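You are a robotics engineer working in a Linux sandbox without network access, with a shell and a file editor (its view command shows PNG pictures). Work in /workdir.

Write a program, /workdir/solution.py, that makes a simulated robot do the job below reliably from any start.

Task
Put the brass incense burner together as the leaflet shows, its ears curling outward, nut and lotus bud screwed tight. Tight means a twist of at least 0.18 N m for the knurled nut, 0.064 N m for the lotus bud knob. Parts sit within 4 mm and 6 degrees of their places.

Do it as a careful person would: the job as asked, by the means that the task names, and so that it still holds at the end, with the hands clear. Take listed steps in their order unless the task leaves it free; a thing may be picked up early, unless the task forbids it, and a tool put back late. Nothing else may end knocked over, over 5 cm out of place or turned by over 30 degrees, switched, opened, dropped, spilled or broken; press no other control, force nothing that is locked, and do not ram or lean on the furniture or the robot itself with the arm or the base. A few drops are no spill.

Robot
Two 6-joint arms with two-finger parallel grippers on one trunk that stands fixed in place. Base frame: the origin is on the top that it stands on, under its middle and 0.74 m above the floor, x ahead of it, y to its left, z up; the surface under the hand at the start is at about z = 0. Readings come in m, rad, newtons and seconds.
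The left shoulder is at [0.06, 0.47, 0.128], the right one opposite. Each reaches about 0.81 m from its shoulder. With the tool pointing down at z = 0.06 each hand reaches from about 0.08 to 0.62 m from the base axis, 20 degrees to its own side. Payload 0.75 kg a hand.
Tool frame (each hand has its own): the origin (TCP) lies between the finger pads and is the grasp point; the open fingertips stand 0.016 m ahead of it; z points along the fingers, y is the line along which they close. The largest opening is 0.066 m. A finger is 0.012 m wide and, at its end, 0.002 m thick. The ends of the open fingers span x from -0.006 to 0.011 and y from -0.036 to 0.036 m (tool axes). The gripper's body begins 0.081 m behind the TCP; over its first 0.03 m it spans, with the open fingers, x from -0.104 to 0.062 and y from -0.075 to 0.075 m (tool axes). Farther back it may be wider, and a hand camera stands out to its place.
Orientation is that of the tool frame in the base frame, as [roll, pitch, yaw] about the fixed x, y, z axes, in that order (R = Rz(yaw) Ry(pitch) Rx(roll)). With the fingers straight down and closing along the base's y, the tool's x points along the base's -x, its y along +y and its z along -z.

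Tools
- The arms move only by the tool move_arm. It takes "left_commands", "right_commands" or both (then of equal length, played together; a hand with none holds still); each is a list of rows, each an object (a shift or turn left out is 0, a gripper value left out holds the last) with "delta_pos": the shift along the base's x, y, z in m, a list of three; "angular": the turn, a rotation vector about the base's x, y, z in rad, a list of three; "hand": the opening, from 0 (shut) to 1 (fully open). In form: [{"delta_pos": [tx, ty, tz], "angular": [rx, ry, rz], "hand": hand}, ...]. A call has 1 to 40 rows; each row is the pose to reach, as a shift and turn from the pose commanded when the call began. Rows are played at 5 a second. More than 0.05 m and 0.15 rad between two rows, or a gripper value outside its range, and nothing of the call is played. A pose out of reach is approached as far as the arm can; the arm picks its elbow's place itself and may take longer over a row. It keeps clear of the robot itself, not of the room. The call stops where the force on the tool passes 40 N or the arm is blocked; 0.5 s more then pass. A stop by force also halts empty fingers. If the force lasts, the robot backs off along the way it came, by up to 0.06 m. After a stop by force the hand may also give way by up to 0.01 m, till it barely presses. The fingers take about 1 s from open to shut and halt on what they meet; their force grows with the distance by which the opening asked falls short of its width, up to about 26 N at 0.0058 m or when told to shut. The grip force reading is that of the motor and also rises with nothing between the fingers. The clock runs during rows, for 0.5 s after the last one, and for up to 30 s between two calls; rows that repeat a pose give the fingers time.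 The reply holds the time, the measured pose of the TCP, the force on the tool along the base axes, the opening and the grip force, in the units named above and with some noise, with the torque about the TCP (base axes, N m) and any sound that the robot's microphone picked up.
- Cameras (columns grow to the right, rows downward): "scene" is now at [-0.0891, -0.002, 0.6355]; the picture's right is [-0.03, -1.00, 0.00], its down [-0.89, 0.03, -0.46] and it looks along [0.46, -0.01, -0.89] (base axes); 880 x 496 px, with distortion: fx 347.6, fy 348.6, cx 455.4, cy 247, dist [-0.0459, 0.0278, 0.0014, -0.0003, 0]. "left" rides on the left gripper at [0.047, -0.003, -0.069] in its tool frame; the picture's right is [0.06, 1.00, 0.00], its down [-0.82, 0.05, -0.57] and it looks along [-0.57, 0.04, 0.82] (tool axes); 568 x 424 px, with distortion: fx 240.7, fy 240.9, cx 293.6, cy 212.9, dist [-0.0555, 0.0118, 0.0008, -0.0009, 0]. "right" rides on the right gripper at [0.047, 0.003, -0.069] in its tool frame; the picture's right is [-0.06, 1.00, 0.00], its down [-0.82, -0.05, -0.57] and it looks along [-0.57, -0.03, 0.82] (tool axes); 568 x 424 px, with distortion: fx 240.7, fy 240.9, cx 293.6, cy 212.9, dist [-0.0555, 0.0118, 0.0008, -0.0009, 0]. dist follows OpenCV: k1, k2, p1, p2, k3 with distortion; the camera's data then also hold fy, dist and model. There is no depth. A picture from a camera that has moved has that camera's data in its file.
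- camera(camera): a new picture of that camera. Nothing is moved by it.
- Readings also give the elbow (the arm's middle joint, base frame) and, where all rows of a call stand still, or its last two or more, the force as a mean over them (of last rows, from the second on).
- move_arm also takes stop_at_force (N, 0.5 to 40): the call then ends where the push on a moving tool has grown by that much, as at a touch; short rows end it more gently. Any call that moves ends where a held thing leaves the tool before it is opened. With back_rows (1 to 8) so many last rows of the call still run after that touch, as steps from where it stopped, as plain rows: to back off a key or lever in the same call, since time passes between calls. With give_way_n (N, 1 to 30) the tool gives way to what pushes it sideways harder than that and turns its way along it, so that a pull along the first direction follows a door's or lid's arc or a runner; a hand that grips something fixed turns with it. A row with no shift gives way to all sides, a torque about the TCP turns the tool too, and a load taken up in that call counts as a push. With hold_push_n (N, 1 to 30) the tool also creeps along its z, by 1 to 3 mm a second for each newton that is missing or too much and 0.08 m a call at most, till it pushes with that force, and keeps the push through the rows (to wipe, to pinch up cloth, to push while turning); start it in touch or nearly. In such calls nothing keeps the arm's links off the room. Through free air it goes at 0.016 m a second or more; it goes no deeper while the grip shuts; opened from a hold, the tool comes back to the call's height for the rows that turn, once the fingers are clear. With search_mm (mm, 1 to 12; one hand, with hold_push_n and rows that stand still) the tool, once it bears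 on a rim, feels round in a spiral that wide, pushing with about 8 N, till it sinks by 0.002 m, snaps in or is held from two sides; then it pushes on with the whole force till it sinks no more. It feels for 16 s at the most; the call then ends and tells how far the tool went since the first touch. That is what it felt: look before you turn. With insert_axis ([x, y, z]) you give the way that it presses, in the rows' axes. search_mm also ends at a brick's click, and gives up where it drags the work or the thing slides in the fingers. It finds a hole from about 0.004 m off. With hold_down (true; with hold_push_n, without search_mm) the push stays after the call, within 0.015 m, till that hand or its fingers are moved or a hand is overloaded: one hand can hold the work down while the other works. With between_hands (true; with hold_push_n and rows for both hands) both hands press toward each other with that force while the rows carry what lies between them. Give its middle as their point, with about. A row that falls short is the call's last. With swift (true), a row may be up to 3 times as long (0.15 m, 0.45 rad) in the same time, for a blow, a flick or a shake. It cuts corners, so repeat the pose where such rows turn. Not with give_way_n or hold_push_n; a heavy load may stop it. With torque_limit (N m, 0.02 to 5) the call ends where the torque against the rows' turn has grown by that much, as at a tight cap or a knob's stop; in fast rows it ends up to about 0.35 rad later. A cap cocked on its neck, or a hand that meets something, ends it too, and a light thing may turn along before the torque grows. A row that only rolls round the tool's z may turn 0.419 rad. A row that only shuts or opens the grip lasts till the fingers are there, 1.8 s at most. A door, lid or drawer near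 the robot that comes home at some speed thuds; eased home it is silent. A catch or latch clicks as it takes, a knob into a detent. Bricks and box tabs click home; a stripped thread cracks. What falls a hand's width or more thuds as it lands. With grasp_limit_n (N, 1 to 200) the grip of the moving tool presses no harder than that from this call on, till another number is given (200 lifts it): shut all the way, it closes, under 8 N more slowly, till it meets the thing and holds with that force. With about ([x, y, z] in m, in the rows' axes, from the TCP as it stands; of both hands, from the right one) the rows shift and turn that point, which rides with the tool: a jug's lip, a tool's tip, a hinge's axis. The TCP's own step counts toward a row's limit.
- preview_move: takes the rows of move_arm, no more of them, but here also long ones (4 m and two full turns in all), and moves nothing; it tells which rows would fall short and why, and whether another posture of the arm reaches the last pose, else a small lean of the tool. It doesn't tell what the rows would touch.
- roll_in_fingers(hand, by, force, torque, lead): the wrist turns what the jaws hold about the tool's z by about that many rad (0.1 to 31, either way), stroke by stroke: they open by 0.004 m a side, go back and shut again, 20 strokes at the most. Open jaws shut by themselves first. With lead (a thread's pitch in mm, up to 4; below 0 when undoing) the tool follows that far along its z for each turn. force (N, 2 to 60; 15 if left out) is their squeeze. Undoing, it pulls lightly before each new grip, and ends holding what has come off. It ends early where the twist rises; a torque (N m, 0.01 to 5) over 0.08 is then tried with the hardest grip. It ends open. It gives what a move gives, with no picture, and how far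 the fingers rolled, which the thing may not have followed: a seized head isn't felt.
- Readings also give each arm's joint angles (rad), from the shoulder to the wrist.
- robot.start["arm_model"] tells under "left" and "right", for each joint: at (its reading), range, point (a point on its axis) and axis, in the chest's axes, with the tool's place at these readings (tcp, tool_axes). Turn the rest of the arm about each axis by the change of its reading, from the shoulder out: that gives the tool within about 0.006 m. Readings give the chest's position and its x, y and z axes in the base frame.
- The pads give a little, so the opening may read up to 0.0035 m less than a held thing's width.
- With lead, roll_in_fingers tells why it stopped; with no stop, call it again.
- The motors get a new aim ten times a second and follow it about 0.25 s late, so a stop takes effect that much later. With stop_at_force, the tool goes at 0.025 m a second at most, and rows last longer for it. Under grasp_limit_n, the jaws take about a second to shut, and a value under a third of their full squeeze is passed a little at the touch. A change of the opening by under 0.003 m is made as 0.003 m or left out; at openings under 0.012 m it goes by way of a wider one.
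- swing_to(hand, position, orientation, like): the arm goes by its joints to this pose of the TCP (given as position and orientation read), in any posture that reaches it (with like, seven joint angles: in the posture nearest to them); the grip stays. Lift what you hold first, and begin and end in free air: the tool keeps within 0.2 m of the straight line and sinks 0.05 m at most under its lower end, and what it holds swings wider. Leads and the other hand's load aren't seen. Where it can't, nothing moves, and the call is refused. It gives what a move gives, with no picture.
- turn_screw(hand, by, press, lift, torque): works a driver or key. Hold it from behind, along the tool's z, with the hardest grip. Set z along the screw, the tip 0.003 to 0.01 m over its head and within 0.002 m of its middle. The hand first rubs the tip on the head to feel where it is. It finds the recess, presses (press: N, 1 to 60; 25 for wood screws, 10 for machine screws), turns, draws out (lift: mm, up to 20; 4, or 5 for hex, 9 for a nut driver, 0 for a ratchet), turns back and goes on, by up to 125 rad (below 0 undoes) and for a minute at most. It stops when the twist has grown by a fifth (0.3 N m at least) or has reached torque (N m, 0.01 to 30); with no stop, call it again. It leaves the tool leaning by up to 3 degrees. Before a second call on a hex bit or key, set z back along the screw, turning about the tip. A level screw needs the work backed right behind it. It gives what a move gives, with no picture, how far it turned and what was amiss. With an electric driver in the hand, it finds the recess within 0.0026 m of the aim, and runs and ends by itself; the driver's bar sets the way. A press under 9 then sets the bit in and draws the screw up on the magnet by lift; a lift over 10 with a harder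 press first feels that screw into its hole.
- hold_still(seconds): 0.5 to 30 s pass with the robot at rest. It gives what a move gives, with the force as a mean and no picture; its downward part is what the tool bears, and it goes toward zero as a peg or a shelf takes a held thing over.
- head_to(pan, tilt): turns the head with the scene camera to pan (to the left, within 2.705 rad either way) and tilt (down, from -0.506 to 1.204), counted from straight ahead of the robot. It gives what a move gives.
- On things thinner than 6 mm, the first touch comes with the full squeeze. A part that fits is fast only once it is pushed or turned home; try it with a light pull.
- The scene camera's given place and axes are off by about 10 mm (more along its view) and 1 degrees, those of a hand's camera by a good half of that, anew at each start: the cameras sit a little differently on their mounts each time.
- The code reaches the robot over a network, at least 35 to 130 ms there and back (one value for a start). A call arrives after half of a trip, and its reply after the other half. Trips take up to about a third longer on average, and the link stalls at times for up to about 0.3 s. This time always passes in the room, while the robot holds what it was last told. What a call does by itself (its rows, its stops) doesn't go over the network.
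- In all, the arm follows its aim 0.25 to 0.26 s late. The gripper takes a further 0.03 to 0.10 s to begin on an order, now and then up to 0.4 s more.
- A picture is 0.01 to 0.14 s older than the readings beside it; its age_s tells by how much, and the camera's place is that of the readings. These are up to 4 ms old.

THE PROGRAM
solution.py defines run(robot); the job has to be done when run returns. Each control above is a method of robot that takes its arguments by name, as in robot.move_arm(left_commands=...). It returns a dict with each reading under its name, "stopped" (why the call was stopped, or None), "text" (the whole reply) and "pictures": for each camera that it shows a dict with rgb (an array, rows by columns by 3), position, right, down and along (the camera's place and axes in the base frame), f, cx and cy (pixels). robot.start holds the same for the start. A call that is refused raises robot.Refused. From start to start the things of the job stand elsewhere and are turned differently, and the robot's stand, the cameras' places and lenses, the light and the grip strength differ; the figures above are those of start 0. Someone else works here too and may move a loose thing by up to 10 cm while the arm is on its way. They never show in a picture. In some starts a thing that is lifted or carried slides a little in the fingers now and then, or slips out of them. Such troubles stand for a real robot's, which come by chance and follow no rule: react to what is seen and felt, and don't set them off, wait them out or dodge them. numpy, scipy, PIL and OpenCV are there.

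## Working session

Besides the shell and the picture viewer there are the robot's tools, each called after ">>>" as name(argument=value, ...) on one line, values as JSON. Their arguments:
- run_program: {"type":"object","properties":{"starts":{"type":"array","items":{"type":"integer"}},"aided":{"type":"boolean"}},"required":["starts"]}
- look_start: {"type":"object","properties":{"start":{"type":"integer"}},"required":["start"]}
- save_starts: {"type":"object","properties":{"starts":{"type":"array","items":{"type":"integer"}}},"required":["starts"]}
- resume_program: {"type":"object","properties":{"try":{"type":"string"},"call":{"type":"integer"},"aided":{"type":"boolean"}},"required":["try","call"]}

Start 0 reads:
t: 0.0
left_position: [0.3413, 0.0962, 0.2304]
left_orientation: [3.131, -0.007, 3.14]
left_wrist_force: [0.0, -0.1, 0.4]
left_wrist_torque: [-0.06, 0.02, 0.01]
left_gripper_width: 0.066
left_gripper_force: 0.1
left_joint angles: [0.925, 0.414, 0.0, 0.986, 0.0, 1.756, 0.923]
left_elbow: [0.1651, 0.3299, 0.379]
right_position: [0.3146, -0.1625, 0.2314]
right_orientation: [-3.131, -0.007, -3.14]
right_wrist_force: [0.1, -0.9, -0.9]
right_wrist_torque: [0.06, -0.04, 0.02]
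right_gripper_width: 0.066
right_gripper_force: 0.0
right_joint angles: [0.88, 0.145, 0.0, 1.377, 0.0, 1.634, 0.878]
right_elbow: [0.125, -0.3911, 0.416]
chest position: [-0.0001, -0.0001, 0.1279]
chest axes: [[1.0, -0.0002, 0.0], [0.0002, 1.0, 0.0], [0.0, 0.0, 1.0]]
head pan, tilt: [-0.028, 1.089]
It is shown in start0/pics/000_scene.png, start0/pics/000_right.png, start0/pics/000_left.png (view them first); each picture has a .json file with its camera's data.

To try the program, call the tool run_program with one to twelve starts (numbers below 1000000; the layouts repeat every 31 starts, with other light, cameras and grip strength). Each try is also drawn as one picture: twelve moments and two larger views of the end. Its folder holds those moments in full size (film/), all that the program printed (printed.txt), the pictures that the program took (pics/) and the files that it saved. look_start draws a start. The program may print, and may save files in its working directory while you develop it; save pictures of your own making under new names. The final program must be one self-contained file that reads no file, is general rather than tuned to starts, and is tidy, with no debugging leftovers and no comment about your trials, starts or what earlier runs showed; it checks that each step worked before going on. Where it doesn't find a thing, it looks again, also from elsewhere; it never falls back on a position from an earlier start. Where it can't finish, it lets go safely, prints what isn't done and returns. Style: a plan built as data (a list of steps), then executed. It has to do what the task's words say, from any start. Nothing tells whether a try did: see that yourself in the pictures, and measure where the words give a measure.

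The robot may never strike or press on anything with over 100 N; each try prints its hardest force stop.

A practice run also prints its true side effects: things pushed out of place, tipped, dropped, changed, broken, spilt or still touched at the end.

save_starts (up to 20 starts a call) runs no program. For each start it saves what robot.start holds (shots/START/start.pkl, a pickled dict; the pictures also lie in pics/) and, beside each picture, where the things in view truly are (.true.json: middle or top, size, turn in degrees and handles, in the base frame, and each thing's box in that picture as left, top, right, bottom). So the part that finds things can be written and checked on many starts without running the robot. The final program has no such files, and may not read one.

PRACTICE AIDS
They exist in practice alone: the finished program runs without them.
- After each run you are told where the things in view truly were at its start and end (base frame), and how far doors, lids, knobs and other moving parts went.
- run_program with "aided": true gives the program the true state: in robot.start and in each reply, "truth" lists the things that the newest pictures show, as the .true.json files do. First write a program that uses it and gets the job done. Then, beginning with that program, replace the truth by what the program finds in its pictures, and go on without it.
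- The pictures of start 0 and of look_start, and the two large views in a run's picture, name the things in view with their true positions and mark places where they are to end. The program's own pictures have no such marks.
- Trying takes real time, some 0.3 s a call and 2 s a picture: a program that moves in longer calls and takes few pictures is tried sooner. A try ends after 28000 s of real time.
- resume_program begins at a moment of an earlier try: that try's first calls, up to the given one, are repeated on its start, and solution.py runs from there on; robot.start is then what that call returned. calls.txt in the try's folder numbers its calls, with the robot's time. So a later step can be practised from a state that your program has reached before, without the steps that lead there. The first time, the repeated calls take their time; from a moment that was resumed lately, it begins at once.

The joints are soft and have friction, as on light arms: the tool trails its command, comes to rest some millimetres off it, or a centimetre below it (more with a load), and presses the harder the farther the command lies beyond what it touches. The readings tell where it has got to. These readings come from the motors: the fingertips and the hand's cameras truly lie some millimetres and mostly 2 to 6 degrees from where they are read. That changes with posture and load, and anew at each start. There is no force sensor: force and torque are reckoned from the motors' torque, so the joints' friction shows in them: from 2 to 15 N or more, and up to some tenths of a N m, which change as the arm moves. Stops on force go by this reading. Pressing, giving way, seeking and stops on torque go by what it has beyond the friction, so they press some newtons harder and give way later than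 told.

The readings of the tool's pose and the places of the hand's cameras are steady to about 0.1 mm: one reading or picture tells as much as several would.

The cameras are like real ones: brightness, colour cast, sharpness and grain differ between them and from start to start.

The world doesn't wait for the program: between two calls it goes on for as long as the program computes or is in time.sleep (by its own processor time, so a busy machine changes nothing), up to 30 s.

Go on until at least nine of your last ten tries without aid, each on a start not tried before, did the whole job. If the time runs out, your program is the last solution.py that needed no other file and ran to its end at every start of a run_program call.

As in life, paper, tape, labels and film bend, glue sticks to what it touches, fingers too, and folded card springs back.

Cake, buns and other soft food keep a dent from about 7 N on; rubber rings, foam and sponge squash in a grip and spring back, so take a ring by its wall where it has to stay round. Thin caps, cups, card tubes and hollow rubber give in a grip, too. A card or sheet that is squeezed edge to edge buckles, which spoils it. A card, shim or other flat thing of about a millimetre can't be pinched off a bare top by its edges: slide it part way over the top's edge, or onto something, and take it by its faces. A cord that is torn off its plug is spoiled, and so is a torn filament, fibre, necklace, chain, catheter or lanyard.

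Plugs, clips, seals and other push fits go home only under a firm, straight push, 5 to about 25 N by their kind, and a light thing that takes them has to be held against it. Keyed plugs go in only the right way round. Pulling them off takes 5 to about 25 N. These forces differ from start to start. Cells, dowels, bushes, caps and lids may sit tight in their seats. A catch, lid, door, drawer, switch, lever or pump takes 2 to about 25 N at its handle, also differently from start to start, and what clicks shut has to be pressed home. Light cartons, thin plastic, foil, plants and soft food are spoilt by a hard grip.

```bash
cd /workdir; ls -laR . | head -50; cat start0/pics/*.json; nproc; free -g; python3 --version; pip list 2>/dev/null
```

```text
.:
total 16
drwxr-xr-x  4 agent agent 4096 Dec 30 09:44 .
drwxr-xr-x 22 root  root  4096 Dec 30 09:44 ..
drwxr-xr-x  2 agent agent 4096 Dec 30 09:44 pics
drwxr-xr-x  3 agent agent 4096 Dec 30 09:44 start0

./pics:
total 8
drwxr-xr-x 2 agent agent 4096 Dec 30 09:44 .
drwxr-xr-x 4 agent agent 4096 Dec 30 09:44 ..

./start0:
total 12
drwxr-xr-x 3 agent agent 4096 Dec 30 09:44 .
drwxr-xr-x 4 agent agent 4096 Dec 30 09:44 ..
drwxr-xr-x 2 agent agent 4096 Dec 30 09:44 pics

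./start0/pics:
total 1276
drwxr-xr-x 2 agent agent   4096 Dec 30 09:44 .
drwxr-xr-x 3 agent agent   4096 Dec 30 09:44 ..
-rw-r--r-- 1 agent agent    275 Jan  1  1970 000_left.json
-rw-r--r-- 1 agent agent 299008 Jan  1  1970 000_left.png
-rw-r--r-- 1 agent agent    279 Jan  1  1970 000_right.json
-rw-r--r-- 1 agent agent 349631 Jan  1  1970 000_right.png
-rw-r--r-- 1 agent agent    278 Jan  1  1970 000_scene.json
-rw-r--r-- 1 agent agent 632563 Jan  1  1970 000_scene.png
{"position": [0.2949, 0.0923, 0.2994], "right": [-0.0574, 0.9982, 0.0126], "down": [0.8206, 0.04, 0.5702], "along": [0.5687, 0.0431, -0.8214], "f": 240.7, "cx": 293.6, "cy": 212.9, "fy": 240.9, "dist": [-0.0555, 0.0118, 0.0008, -0.0009, 0], "model": "radial", "age_s": 0.021}{"position": [0.2682, -0.1589, 0.3001], "right": [0.0594, 0.9982, -0.0098], "down": [0.8204, -0.0432, 0.5702], "along": [0.5687, -0.042, -0.8215], "f": 240.7, "cx": 293.6, "cy": 212.9, "fy": 240.9, "dist": [-0.0555, 0.0118, 0.0008, -0.0009, 0], "model": "radial", "age_s": 0.036}{"position": [-0.0891, -0.002, 0.6355], "right": [-0.0287, -0.9996, 0.0], "down": [-0.8856, 0.0254, -0.4638], "along": [0.4636, -0.0133, -0.886], "f": 347.6, "cx": 455.4, "cy": 247.0, "fy": 348.6, "dist": [-0.0459, 0.0278, 0.0014, -0.0003, 0], "model": "radial", "age_s": 0.045}2
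               total        used        free      shared  buff/cache   available
Mem:               3           0           3           0           0           3
Swap:              0           0           0
Python 3.13.15
```

View /workdir/start0/pics/000_scene.png

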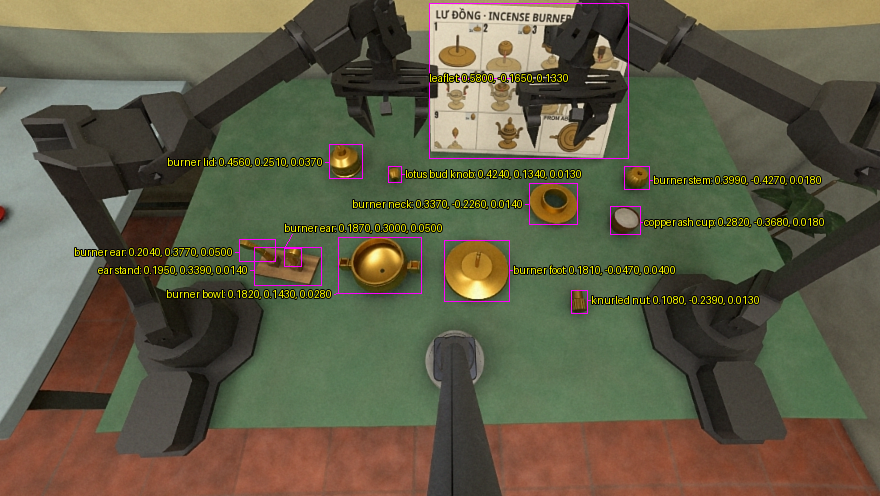

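View /workdir/start0/pics/000_right.png

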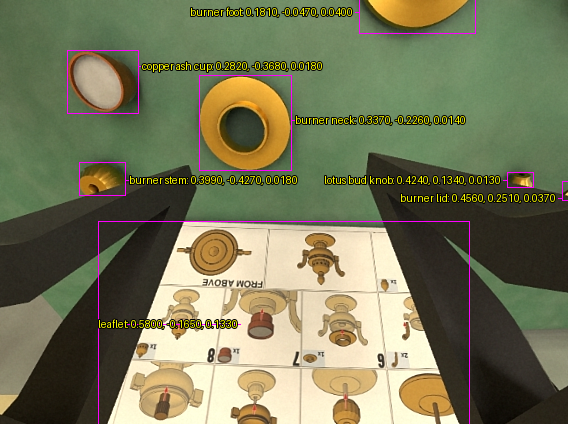

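View /workdir/start0/pics/000_left.png

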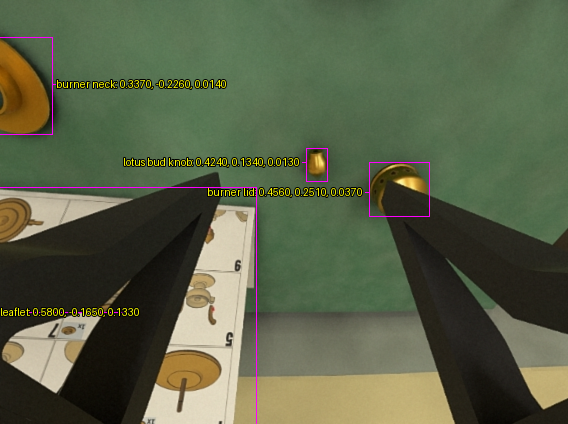

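>>> save_starts(starts=[0,1,2,3,4,5,6,7,8,9,10,11,12,13,14,15,16,17,18,19])

```text
shots/0: start.pkl, pics/000_scene.true.json, pics/000_right.true.json, pics/000_left.true.json
shots/1: start.pkl, pics/000_scene.true.json, pics/000_right.true.json, pics/000_left.true.json
shots/2: start.pkl, pics/000_scene.true.json, pics/000_right.true.json, pics/000_left.true.json
shots/3: start.pkl, pics/000_scene.true.json, pics/000_right.true.json, pics/000_left.true.json
shots/4: start.pkl, pics/000_scene.true.json, pics/000_right.true.json, pics/000_left.true.json
shots/5: start.pkl, pics/000_scene.true.json, pics/000_right.true.json, pics/000_left.true.json
shots/6: start.pkl, pics/000_scene.true.json, pics/000_right.true.json, pics/000_left.true.json
shots/7: start.pkl, pics/000_scene.true.json, pics/000_right.true.json, pics/000_left.true.json
shots/8: start.pkl, pics/000_scene.true.json, pics/000_right.true.json, pics/000_left.true.json
shots/9: start.pkl, pics/000_scene.true.json, pics/000_right.true.json, pics/000_left.true.json
shots/10: start.pkl, pics/000_scene.true.json, pics/000_right.true.json, pics/000_left.true.json
shots/11: start.pkl, pics/000_scene.true.json, pics/000_right.true.json, pics/000_left.true.json
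shots/12: start.pkl, pics/000_scene.true.json, pics/000_right.true.json, pics/000_left.true.json
shots/13: start.pkl, pics/000_scene.true.json, pics/000_right.true.json, pics/000_left.true.json
shots/14: start.pkl, pics/000_scene.true.json, pics/000_right.true.json, pics/000_left.true.json
shots/15: start.pkl, pics/000_scene.true.json, pics/000_right.true.json, pics/000_left.true.json
shots/16: start.pkl, pics/000_scene.true.json, pics/000_right.true.json, pics/000_left.true.json
shots/17: start.pkl, pics/000_scene.true.json, pics/000_right.true.json, pics/000_left.true.json
shots/18: start.pkl, pics/000_scene.true.json, pics/000_right.true.json, pics/000_left.true.json
shots/19: start.pkl, pics/000_scene.true.json, pics/000_right.true.json, pics/000_left.true.json
```

```bash
cd /workdir; python3 -c "
import numpy, scipy, cv2, PIL
print(numpy.__version__, scipy.__version__, cv2.__version__, PIL.__version__)"; python3 -c "import matplotlib" ; python3 -c "import torch"; python3 -c "import sklearn"; python3 -c "import numba"; which gcc g++ cc; ls shots shots/0 shots/0/pics
```

```text
2.3.5 1.16.1 4.12.0 12.3.0
shots:
0
1
10
11
12
13
14
15
16
17
18
19
2
3
4
5
6
7
8
9

shots/0:
pics
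start.pkl

shots/0/pics:
000_left.json
000_left.png
000_left.true.json
000_right.json
000_right.png
000_right.true.json
000_scene.json
000_scene.png
000_scene.true.jsonTraceback (most recent call last):
  File "<string>", line 1, in <module>
    import matplotlib
ModuleNotFoundError: No module named 'matplotlib'
Traceback (most recent call last):
  File "<string>", line 1, in <module>
    import torch
ModuleNotFoundError: No module named 'torch'
Traceback (most recent call last):
  File "<string>", line 1, in <module>
    import sklearn
ModuleNotFoundError: No module named 'sklearn'
Traceback (most recent call last):
  File "<string>", line 1, in <module>
    import numba
ModuleNotFoundError: No module named 'numba'
which: no gcc in (/usr/local/sbin:/usr/local/bin:/usr/sbin:/usr/bin:/sbin:/bin)
which: no g++ in (/usr/local/sbin:/usr/local/bin:/usr/sbin:/usr/bin:/sbin:/bin)
which: no cc in (/usr/local/sbin:/usr/local/bin:/usr/sbin:/usr/bin:/sbin:/bin)
```

```bash
cd /workdir; cat shots/0/pics/000_scene.true.json; echo; python3 -c "
import pickle
s=pickle.load(open('shots/0/start.pkl','rb'))
for k,v in s.items():
    if k=='pictures':
        for c,p in v.items(): print(c,{a:(b if a!='rgb' else b.shape) for a,b in p.items()})
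    else: print(k,':',v)
"
```

```text
{"time_s": 0.0, "things": [{"name": "burner foot", "centre": [0.181, -0.047, 0.04], "size": [0.132, 0.132, 0.08], "yaw": 111.0, "tilt": 0, "foot_top_z": [0.0, 0.08], "box": [444, 240, 509, 301]}, {"name": "burner stem", "centre": [0.399, -0.427, 0.018], "size": [0.05, 0.05, 0.036], "yaw": 64.0, "tilt": 0, "foot_top_z": [0.0, 0.036], "box": [624, 166, 649, 189]}, {"name": "burner bowl", "centre": [0.182, 0.143, 0.028], "size": [0.157, 0.112, 0.056], "yaw": -93.0, "tilt": 0, "foot_top_z": [0.0, 0.056], "box": [338, 237, 421, 293]}, {"name": "burner ear", "centre": [0.187, 0.3, 0.05], "size": [0.039, 0.011, 0.085], "yaw": -102.0, "tilt": 1, "foot_top_z": [0.008, 0.093], "box": [284, 248, 301, 266]}, {"name": "burner ear", "centre": [0.204, 0.377, 0.05], "size": [0.039, 0.011, 0.085], "yaw": 78.0, "tilt": 1, "foot_top_z": [0.008, 0.093], "box": [239, 239, 275, 261]}, {"name": "burner neck", "centre": [0.337, -0.226, 0.014], "size": [0.108, 0.108, 0.028], "yaw": -102.0, "tilt": 0, "foot_top_z": [0.0, 0.028], "box": [529, 183, 577, 224]}, {"name": "copper ash cup", "centre": [0.282, -0.368, 0.018], "size": [0.055, 0.055, 0.036], "yaw": 109.0, "tilt": 0, "foot_top_z": [0.0, 0.036], "box": [610, 206, 640, 234]}, {"name": "burner lid", "centre": [0.456, 0.251, 0.037], "size": [0.072, 0.072, 0.073], "yaw": 105.0, "tilt": 0, "foot_top_z": [0.0, 0.073], "box": [329, 144, 362, 178]}, {"name": "knurled nut", "centre": [0.108, -0.239, 0.013], "size": [0.027, 0.027, 0.039], "yaw": -2.0, "tilt": 90, "foot_top_z": [0.0, 0.027], "box": [571, 290, 587, 313]}, {"name": "lotus bud knob", "centre": [0.424, 0.134, 0.013], "size": [0.027, 0.027, 0.042], "yaw": -170.0, "tilt": 90, "foot_top_z": [0.0, 0.027], "box": [388, 166, 401, 182]}, {"name": "leaflet",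 "centre": [0.58, -0.165, 0.133], "size": [0.42, 0.193, 0.265], "yaw": -94.0, "tilt": 0, "foot_top_z": [0.0, 0.265], "box": [429, 3, 628, 158]}, {"name": "ear stand", "centre": [0.195, 0.339, 0.014], "size": [0.12, 0.06, 0.028], "yaw": -102.0, "tilt": 0, "foot_top_z": [0.0, 0.028], "box": [254, 247, 321, 285]}]}
stopped : None
text : t: 0.0
left_position: [0.3413, 0.0962, 0.2304]
left_orientation: [3.131, -0.007, 3.14]
left_wrist_force: [0.0, -0.1, 0.4]
left_wrist_torque: [-0.06, 0.02, 0.01]
left_gripper_width: 0.066
left_gripper_force: 0.1
left_joint angles: [0.925, 0.414, 0.0, 0.986, 0.0, 1.756, 0.923]
left_elbow: [0.1651, 0.3299, 0.379]
right_position: [0.3146, -0.1625, 0.2314]
right_orientation: [-3.131, -0.007, -3.14]
right_wrist_force: [0.1, -0.9, -0.9]
right_wrist_torque: [0.06, -0.04, 0.02]
right_gripper_width: 0.066
right_gripper_force: 0.0
right_joint angles: [0.88, 0.145, 0.0, 1.377, 0.0, 1.634, 0.878]
right_elbow: [0.125, -0.3911, 0.416]
chest position: [-0.0001, -0.0001, 0.1279]
chest axes: [[1.0, -0.0002, 0.0], [0.0002, 1.0, 0.0], [0.0, 0.0, 1.0]]
head pan, tilt: [-0.028, 1.089]
t : 0.0
left_position : [0.3413, 0.0962, 0.2304]
left_orientation : [3.131, -0.007, 3.14]
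left_wrist_force : [0.0, -0.1, 0.4]
left_wrist_torque : [-0.06, 0.02, 0.01]
left_gripper_width : 0.066
left_gripper_force : 0.1
left_joint angles : [0.925, 0.414, 0.0, 0.986, 0.0, 1.756, 0.923]
left_elbow : [0.1651, 0.3299, 0.379]
right_position : [0.3146, -0.1625, 0.2314]
right_orientation : [-3.131, -0.007, -3.14]
right_wrist_force : [0.1, -0.9, -0.9]
right_wrist_torque : [0.06, -0.04, 0.02]
right_gripper_width : 0.066
right_gripper_force : 0.0
right_joint angles : [0.88, 0.145, 0.0, 1.377, 0.0, 1.634, 0.878]
right_elbow : [0.125, -0.3911, 0.416]
chest position : [-0.0001, -0.0001, 0.1279]
chest axes : [[1.0, -0.0002, 0.0], [0.0002, 1.0, 0.0], [0.0, 0.0, 1.0]]
head pan, tilt : [-0.028, 1.089]
scene {'position': array([-0.0891, -0.002 ,  0.6355]), 'right': array([-0.0287, -0.9996,  0.    ]), 'down': array([-0.8856,  0.0254, -0.4638]), 'along': array([ 0.4636, -0.0133, -0.886 ]), 'f': 347.6, 'cx': 455.4, 'cy': 247.0, 'fy': 348.6, 'dist': array([-0.0459,  0.0278,  0.0014, -0.0003,  0.    ]), 'model': 'radial', 'age_s': 0.045, 'rgb': (496, 880, 3)}
right {'position': array([ 0.2682, -0.1589,  0.3001]), 'right': array([ 0.0594,  0.9982, -0.0098]), 'down': array([ 0.8204, -0.0432,  0.5702]), 'along': array([ 0.5687, -0.042 , -0.8215]), 'f': 240.7, 'cx': 293.6, 'cy': 212.9, 'fy': 240.9, 'dist': array([-0.0555,  0.0118,  0.0008, -0.0009,  0.    ]), 'model': 'radial', 'age_s': 0.036, 'rgb': (424, 568, 3)}
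left {'position': array([0.2949, 0.0923, 0.2994]), 'right': array([-0.0574,  0.9982,  0.0126]), 'down': array([0.8206, 0.04  , 0.5702]), 'along': array([ 0.5687,  0.0431, -0.8214]), 'f': 240.7, 'cx': 293.6, 'cy': 212.9, 'fy': 240.9, 'dist': array([-0.0555,  0.0118,  0.0008, -0.0009,  0.    ]), 'model': 'radial', 'age_s': 0.021, 'rgb': (424, 568, 3)}
arm_model : {'left': {'at': [0.92572, 0.41312, 0.0, 0.98629, 0.0, 1.75632, 0.92363], 'range': [[-3.05433, 3.05433], [-1.81514, 1.22173], [0.0, 0.0], [0.03491, 3.10669], [-3.05433, 3.05433], [-1.8326, 2.19911], [-3.05433, 3.05433]], 'point': [[0.06, 0.47, -0.048], [0.06, 0.47, 0.0], [0.06, 0.47, 0.0], [0.1652, 0.3302, 0.2509], [0.2837, 0.1727, 0.285], [0.3429, 0.094, 0.3021], [0.342, 0.0952, 0.1974]], 'axis': [[0.0, 0.0, -1.0], [0.7991, 0.6013, 0.0], [0.0, 0.0, 0.0], [0.7991, 0.6013, 0.0], [-0.5924, 0.7873, -0.1707], [0.7991, 0.6013, 0.0], [0.0085, -0.0113, 0.9999]], 'slides': [False, False, False, False, False, False, False], 'tcp': [0.3413, 0.0962, 0.1024], 'tool_axes': [[-1.0, 0.0012, 0.0077], [0.0013, 0.9999, 0.0113], [-0.0077, 0.0113, -0.9999]]}, 'right': {'at': [0.87947, 0.14434, 0.0, 1.37672, -0.00035, 1.63345, 0.8772], 'range': [[-3.05433, 3.05433], [-1.81514, 1.22173], [0.0, 0.0], [0.03491, 3.10669], [-3.05433, 3.05433], [-1.8326, 2.19911], [-3.05433, 3.05433]], 'point': [[0.06, -0.47, -0.048], [0.06, -0.47, 0.0], [0.06, -0.47, 0.0], [0.1251, -0.3913, 0.2883], [0.2525, -0.2375, 0.2983], [0.3162, -0.1605, 0.3033], [0.3153, -0.1616, 0.1985]], 'axis': [[0.0, 0.0, 1.0], [-0.7704, 0.6376, 0.0], [0.0, 0.0, 0.0], [-0.7704, 0.6376, 0.0], [0.6368, 0.7694, 0.0497], [-0.7703, 0.6376, -0.0003], [-0.008, -0.0101, -0.9999]], 'slides': [False, False, False, False, False, False, False], 'tcp': [0.3146, -0.1625, 0.1035], 'tool_axes':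 [[-1.0, -0.0014, 0.0072], [-0.0015, 0.9999, -0.0101], [-0.0072, -0.0101, -0.9999]]}}
```

>>> save_starts(starts=[20,21,22,23,24,25,26,27,28,29,30])

```text
shots/20: start.pkl, pics/000_scene.true.json, pics/000_right.true.json, pics/000_left.true.json
shots/21: start.pkl, pics/000_scene.true.json, pics/000_right.true.json, pics/000_left.true.json
shots/22: start.pkl, pics/000_scene.true.json, pics/000_right.true.json, pics/000_left.true.json
shots/23: start.pkl, pics/000_scene.true.json, pics/000_right.true.json, pics/000_left.true.json
shots/24: start.pkl, pics/000_scene.true.json, pics/000_right.true.json, pics/000_left.true.json
shots/25: start.pkl, pics/000_scene.true.json, pics/000_right.true.json, pics/000_left.true.json
shots/26: start.pkl, pics/000_scene.true.json, pics/000_right.true.json, pics/000_left.true.json
shots/27: start.pkl, pics/000_scene.true.json, pics/000_right.true.json, pics/000_left.true.json
shots/28: start.pkl, pics/000_scene.true.json, pics/000_right.true.json, pics/000_left.true.json
shots/29: start.pkl, pics/000_scene.true.json, pics/000_right.true.json, pics/000_left.true.json
shots/30: start.pkl, pics/000_scene.true.json, pics/000_right.true.json, pics/000_left.true.json
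```

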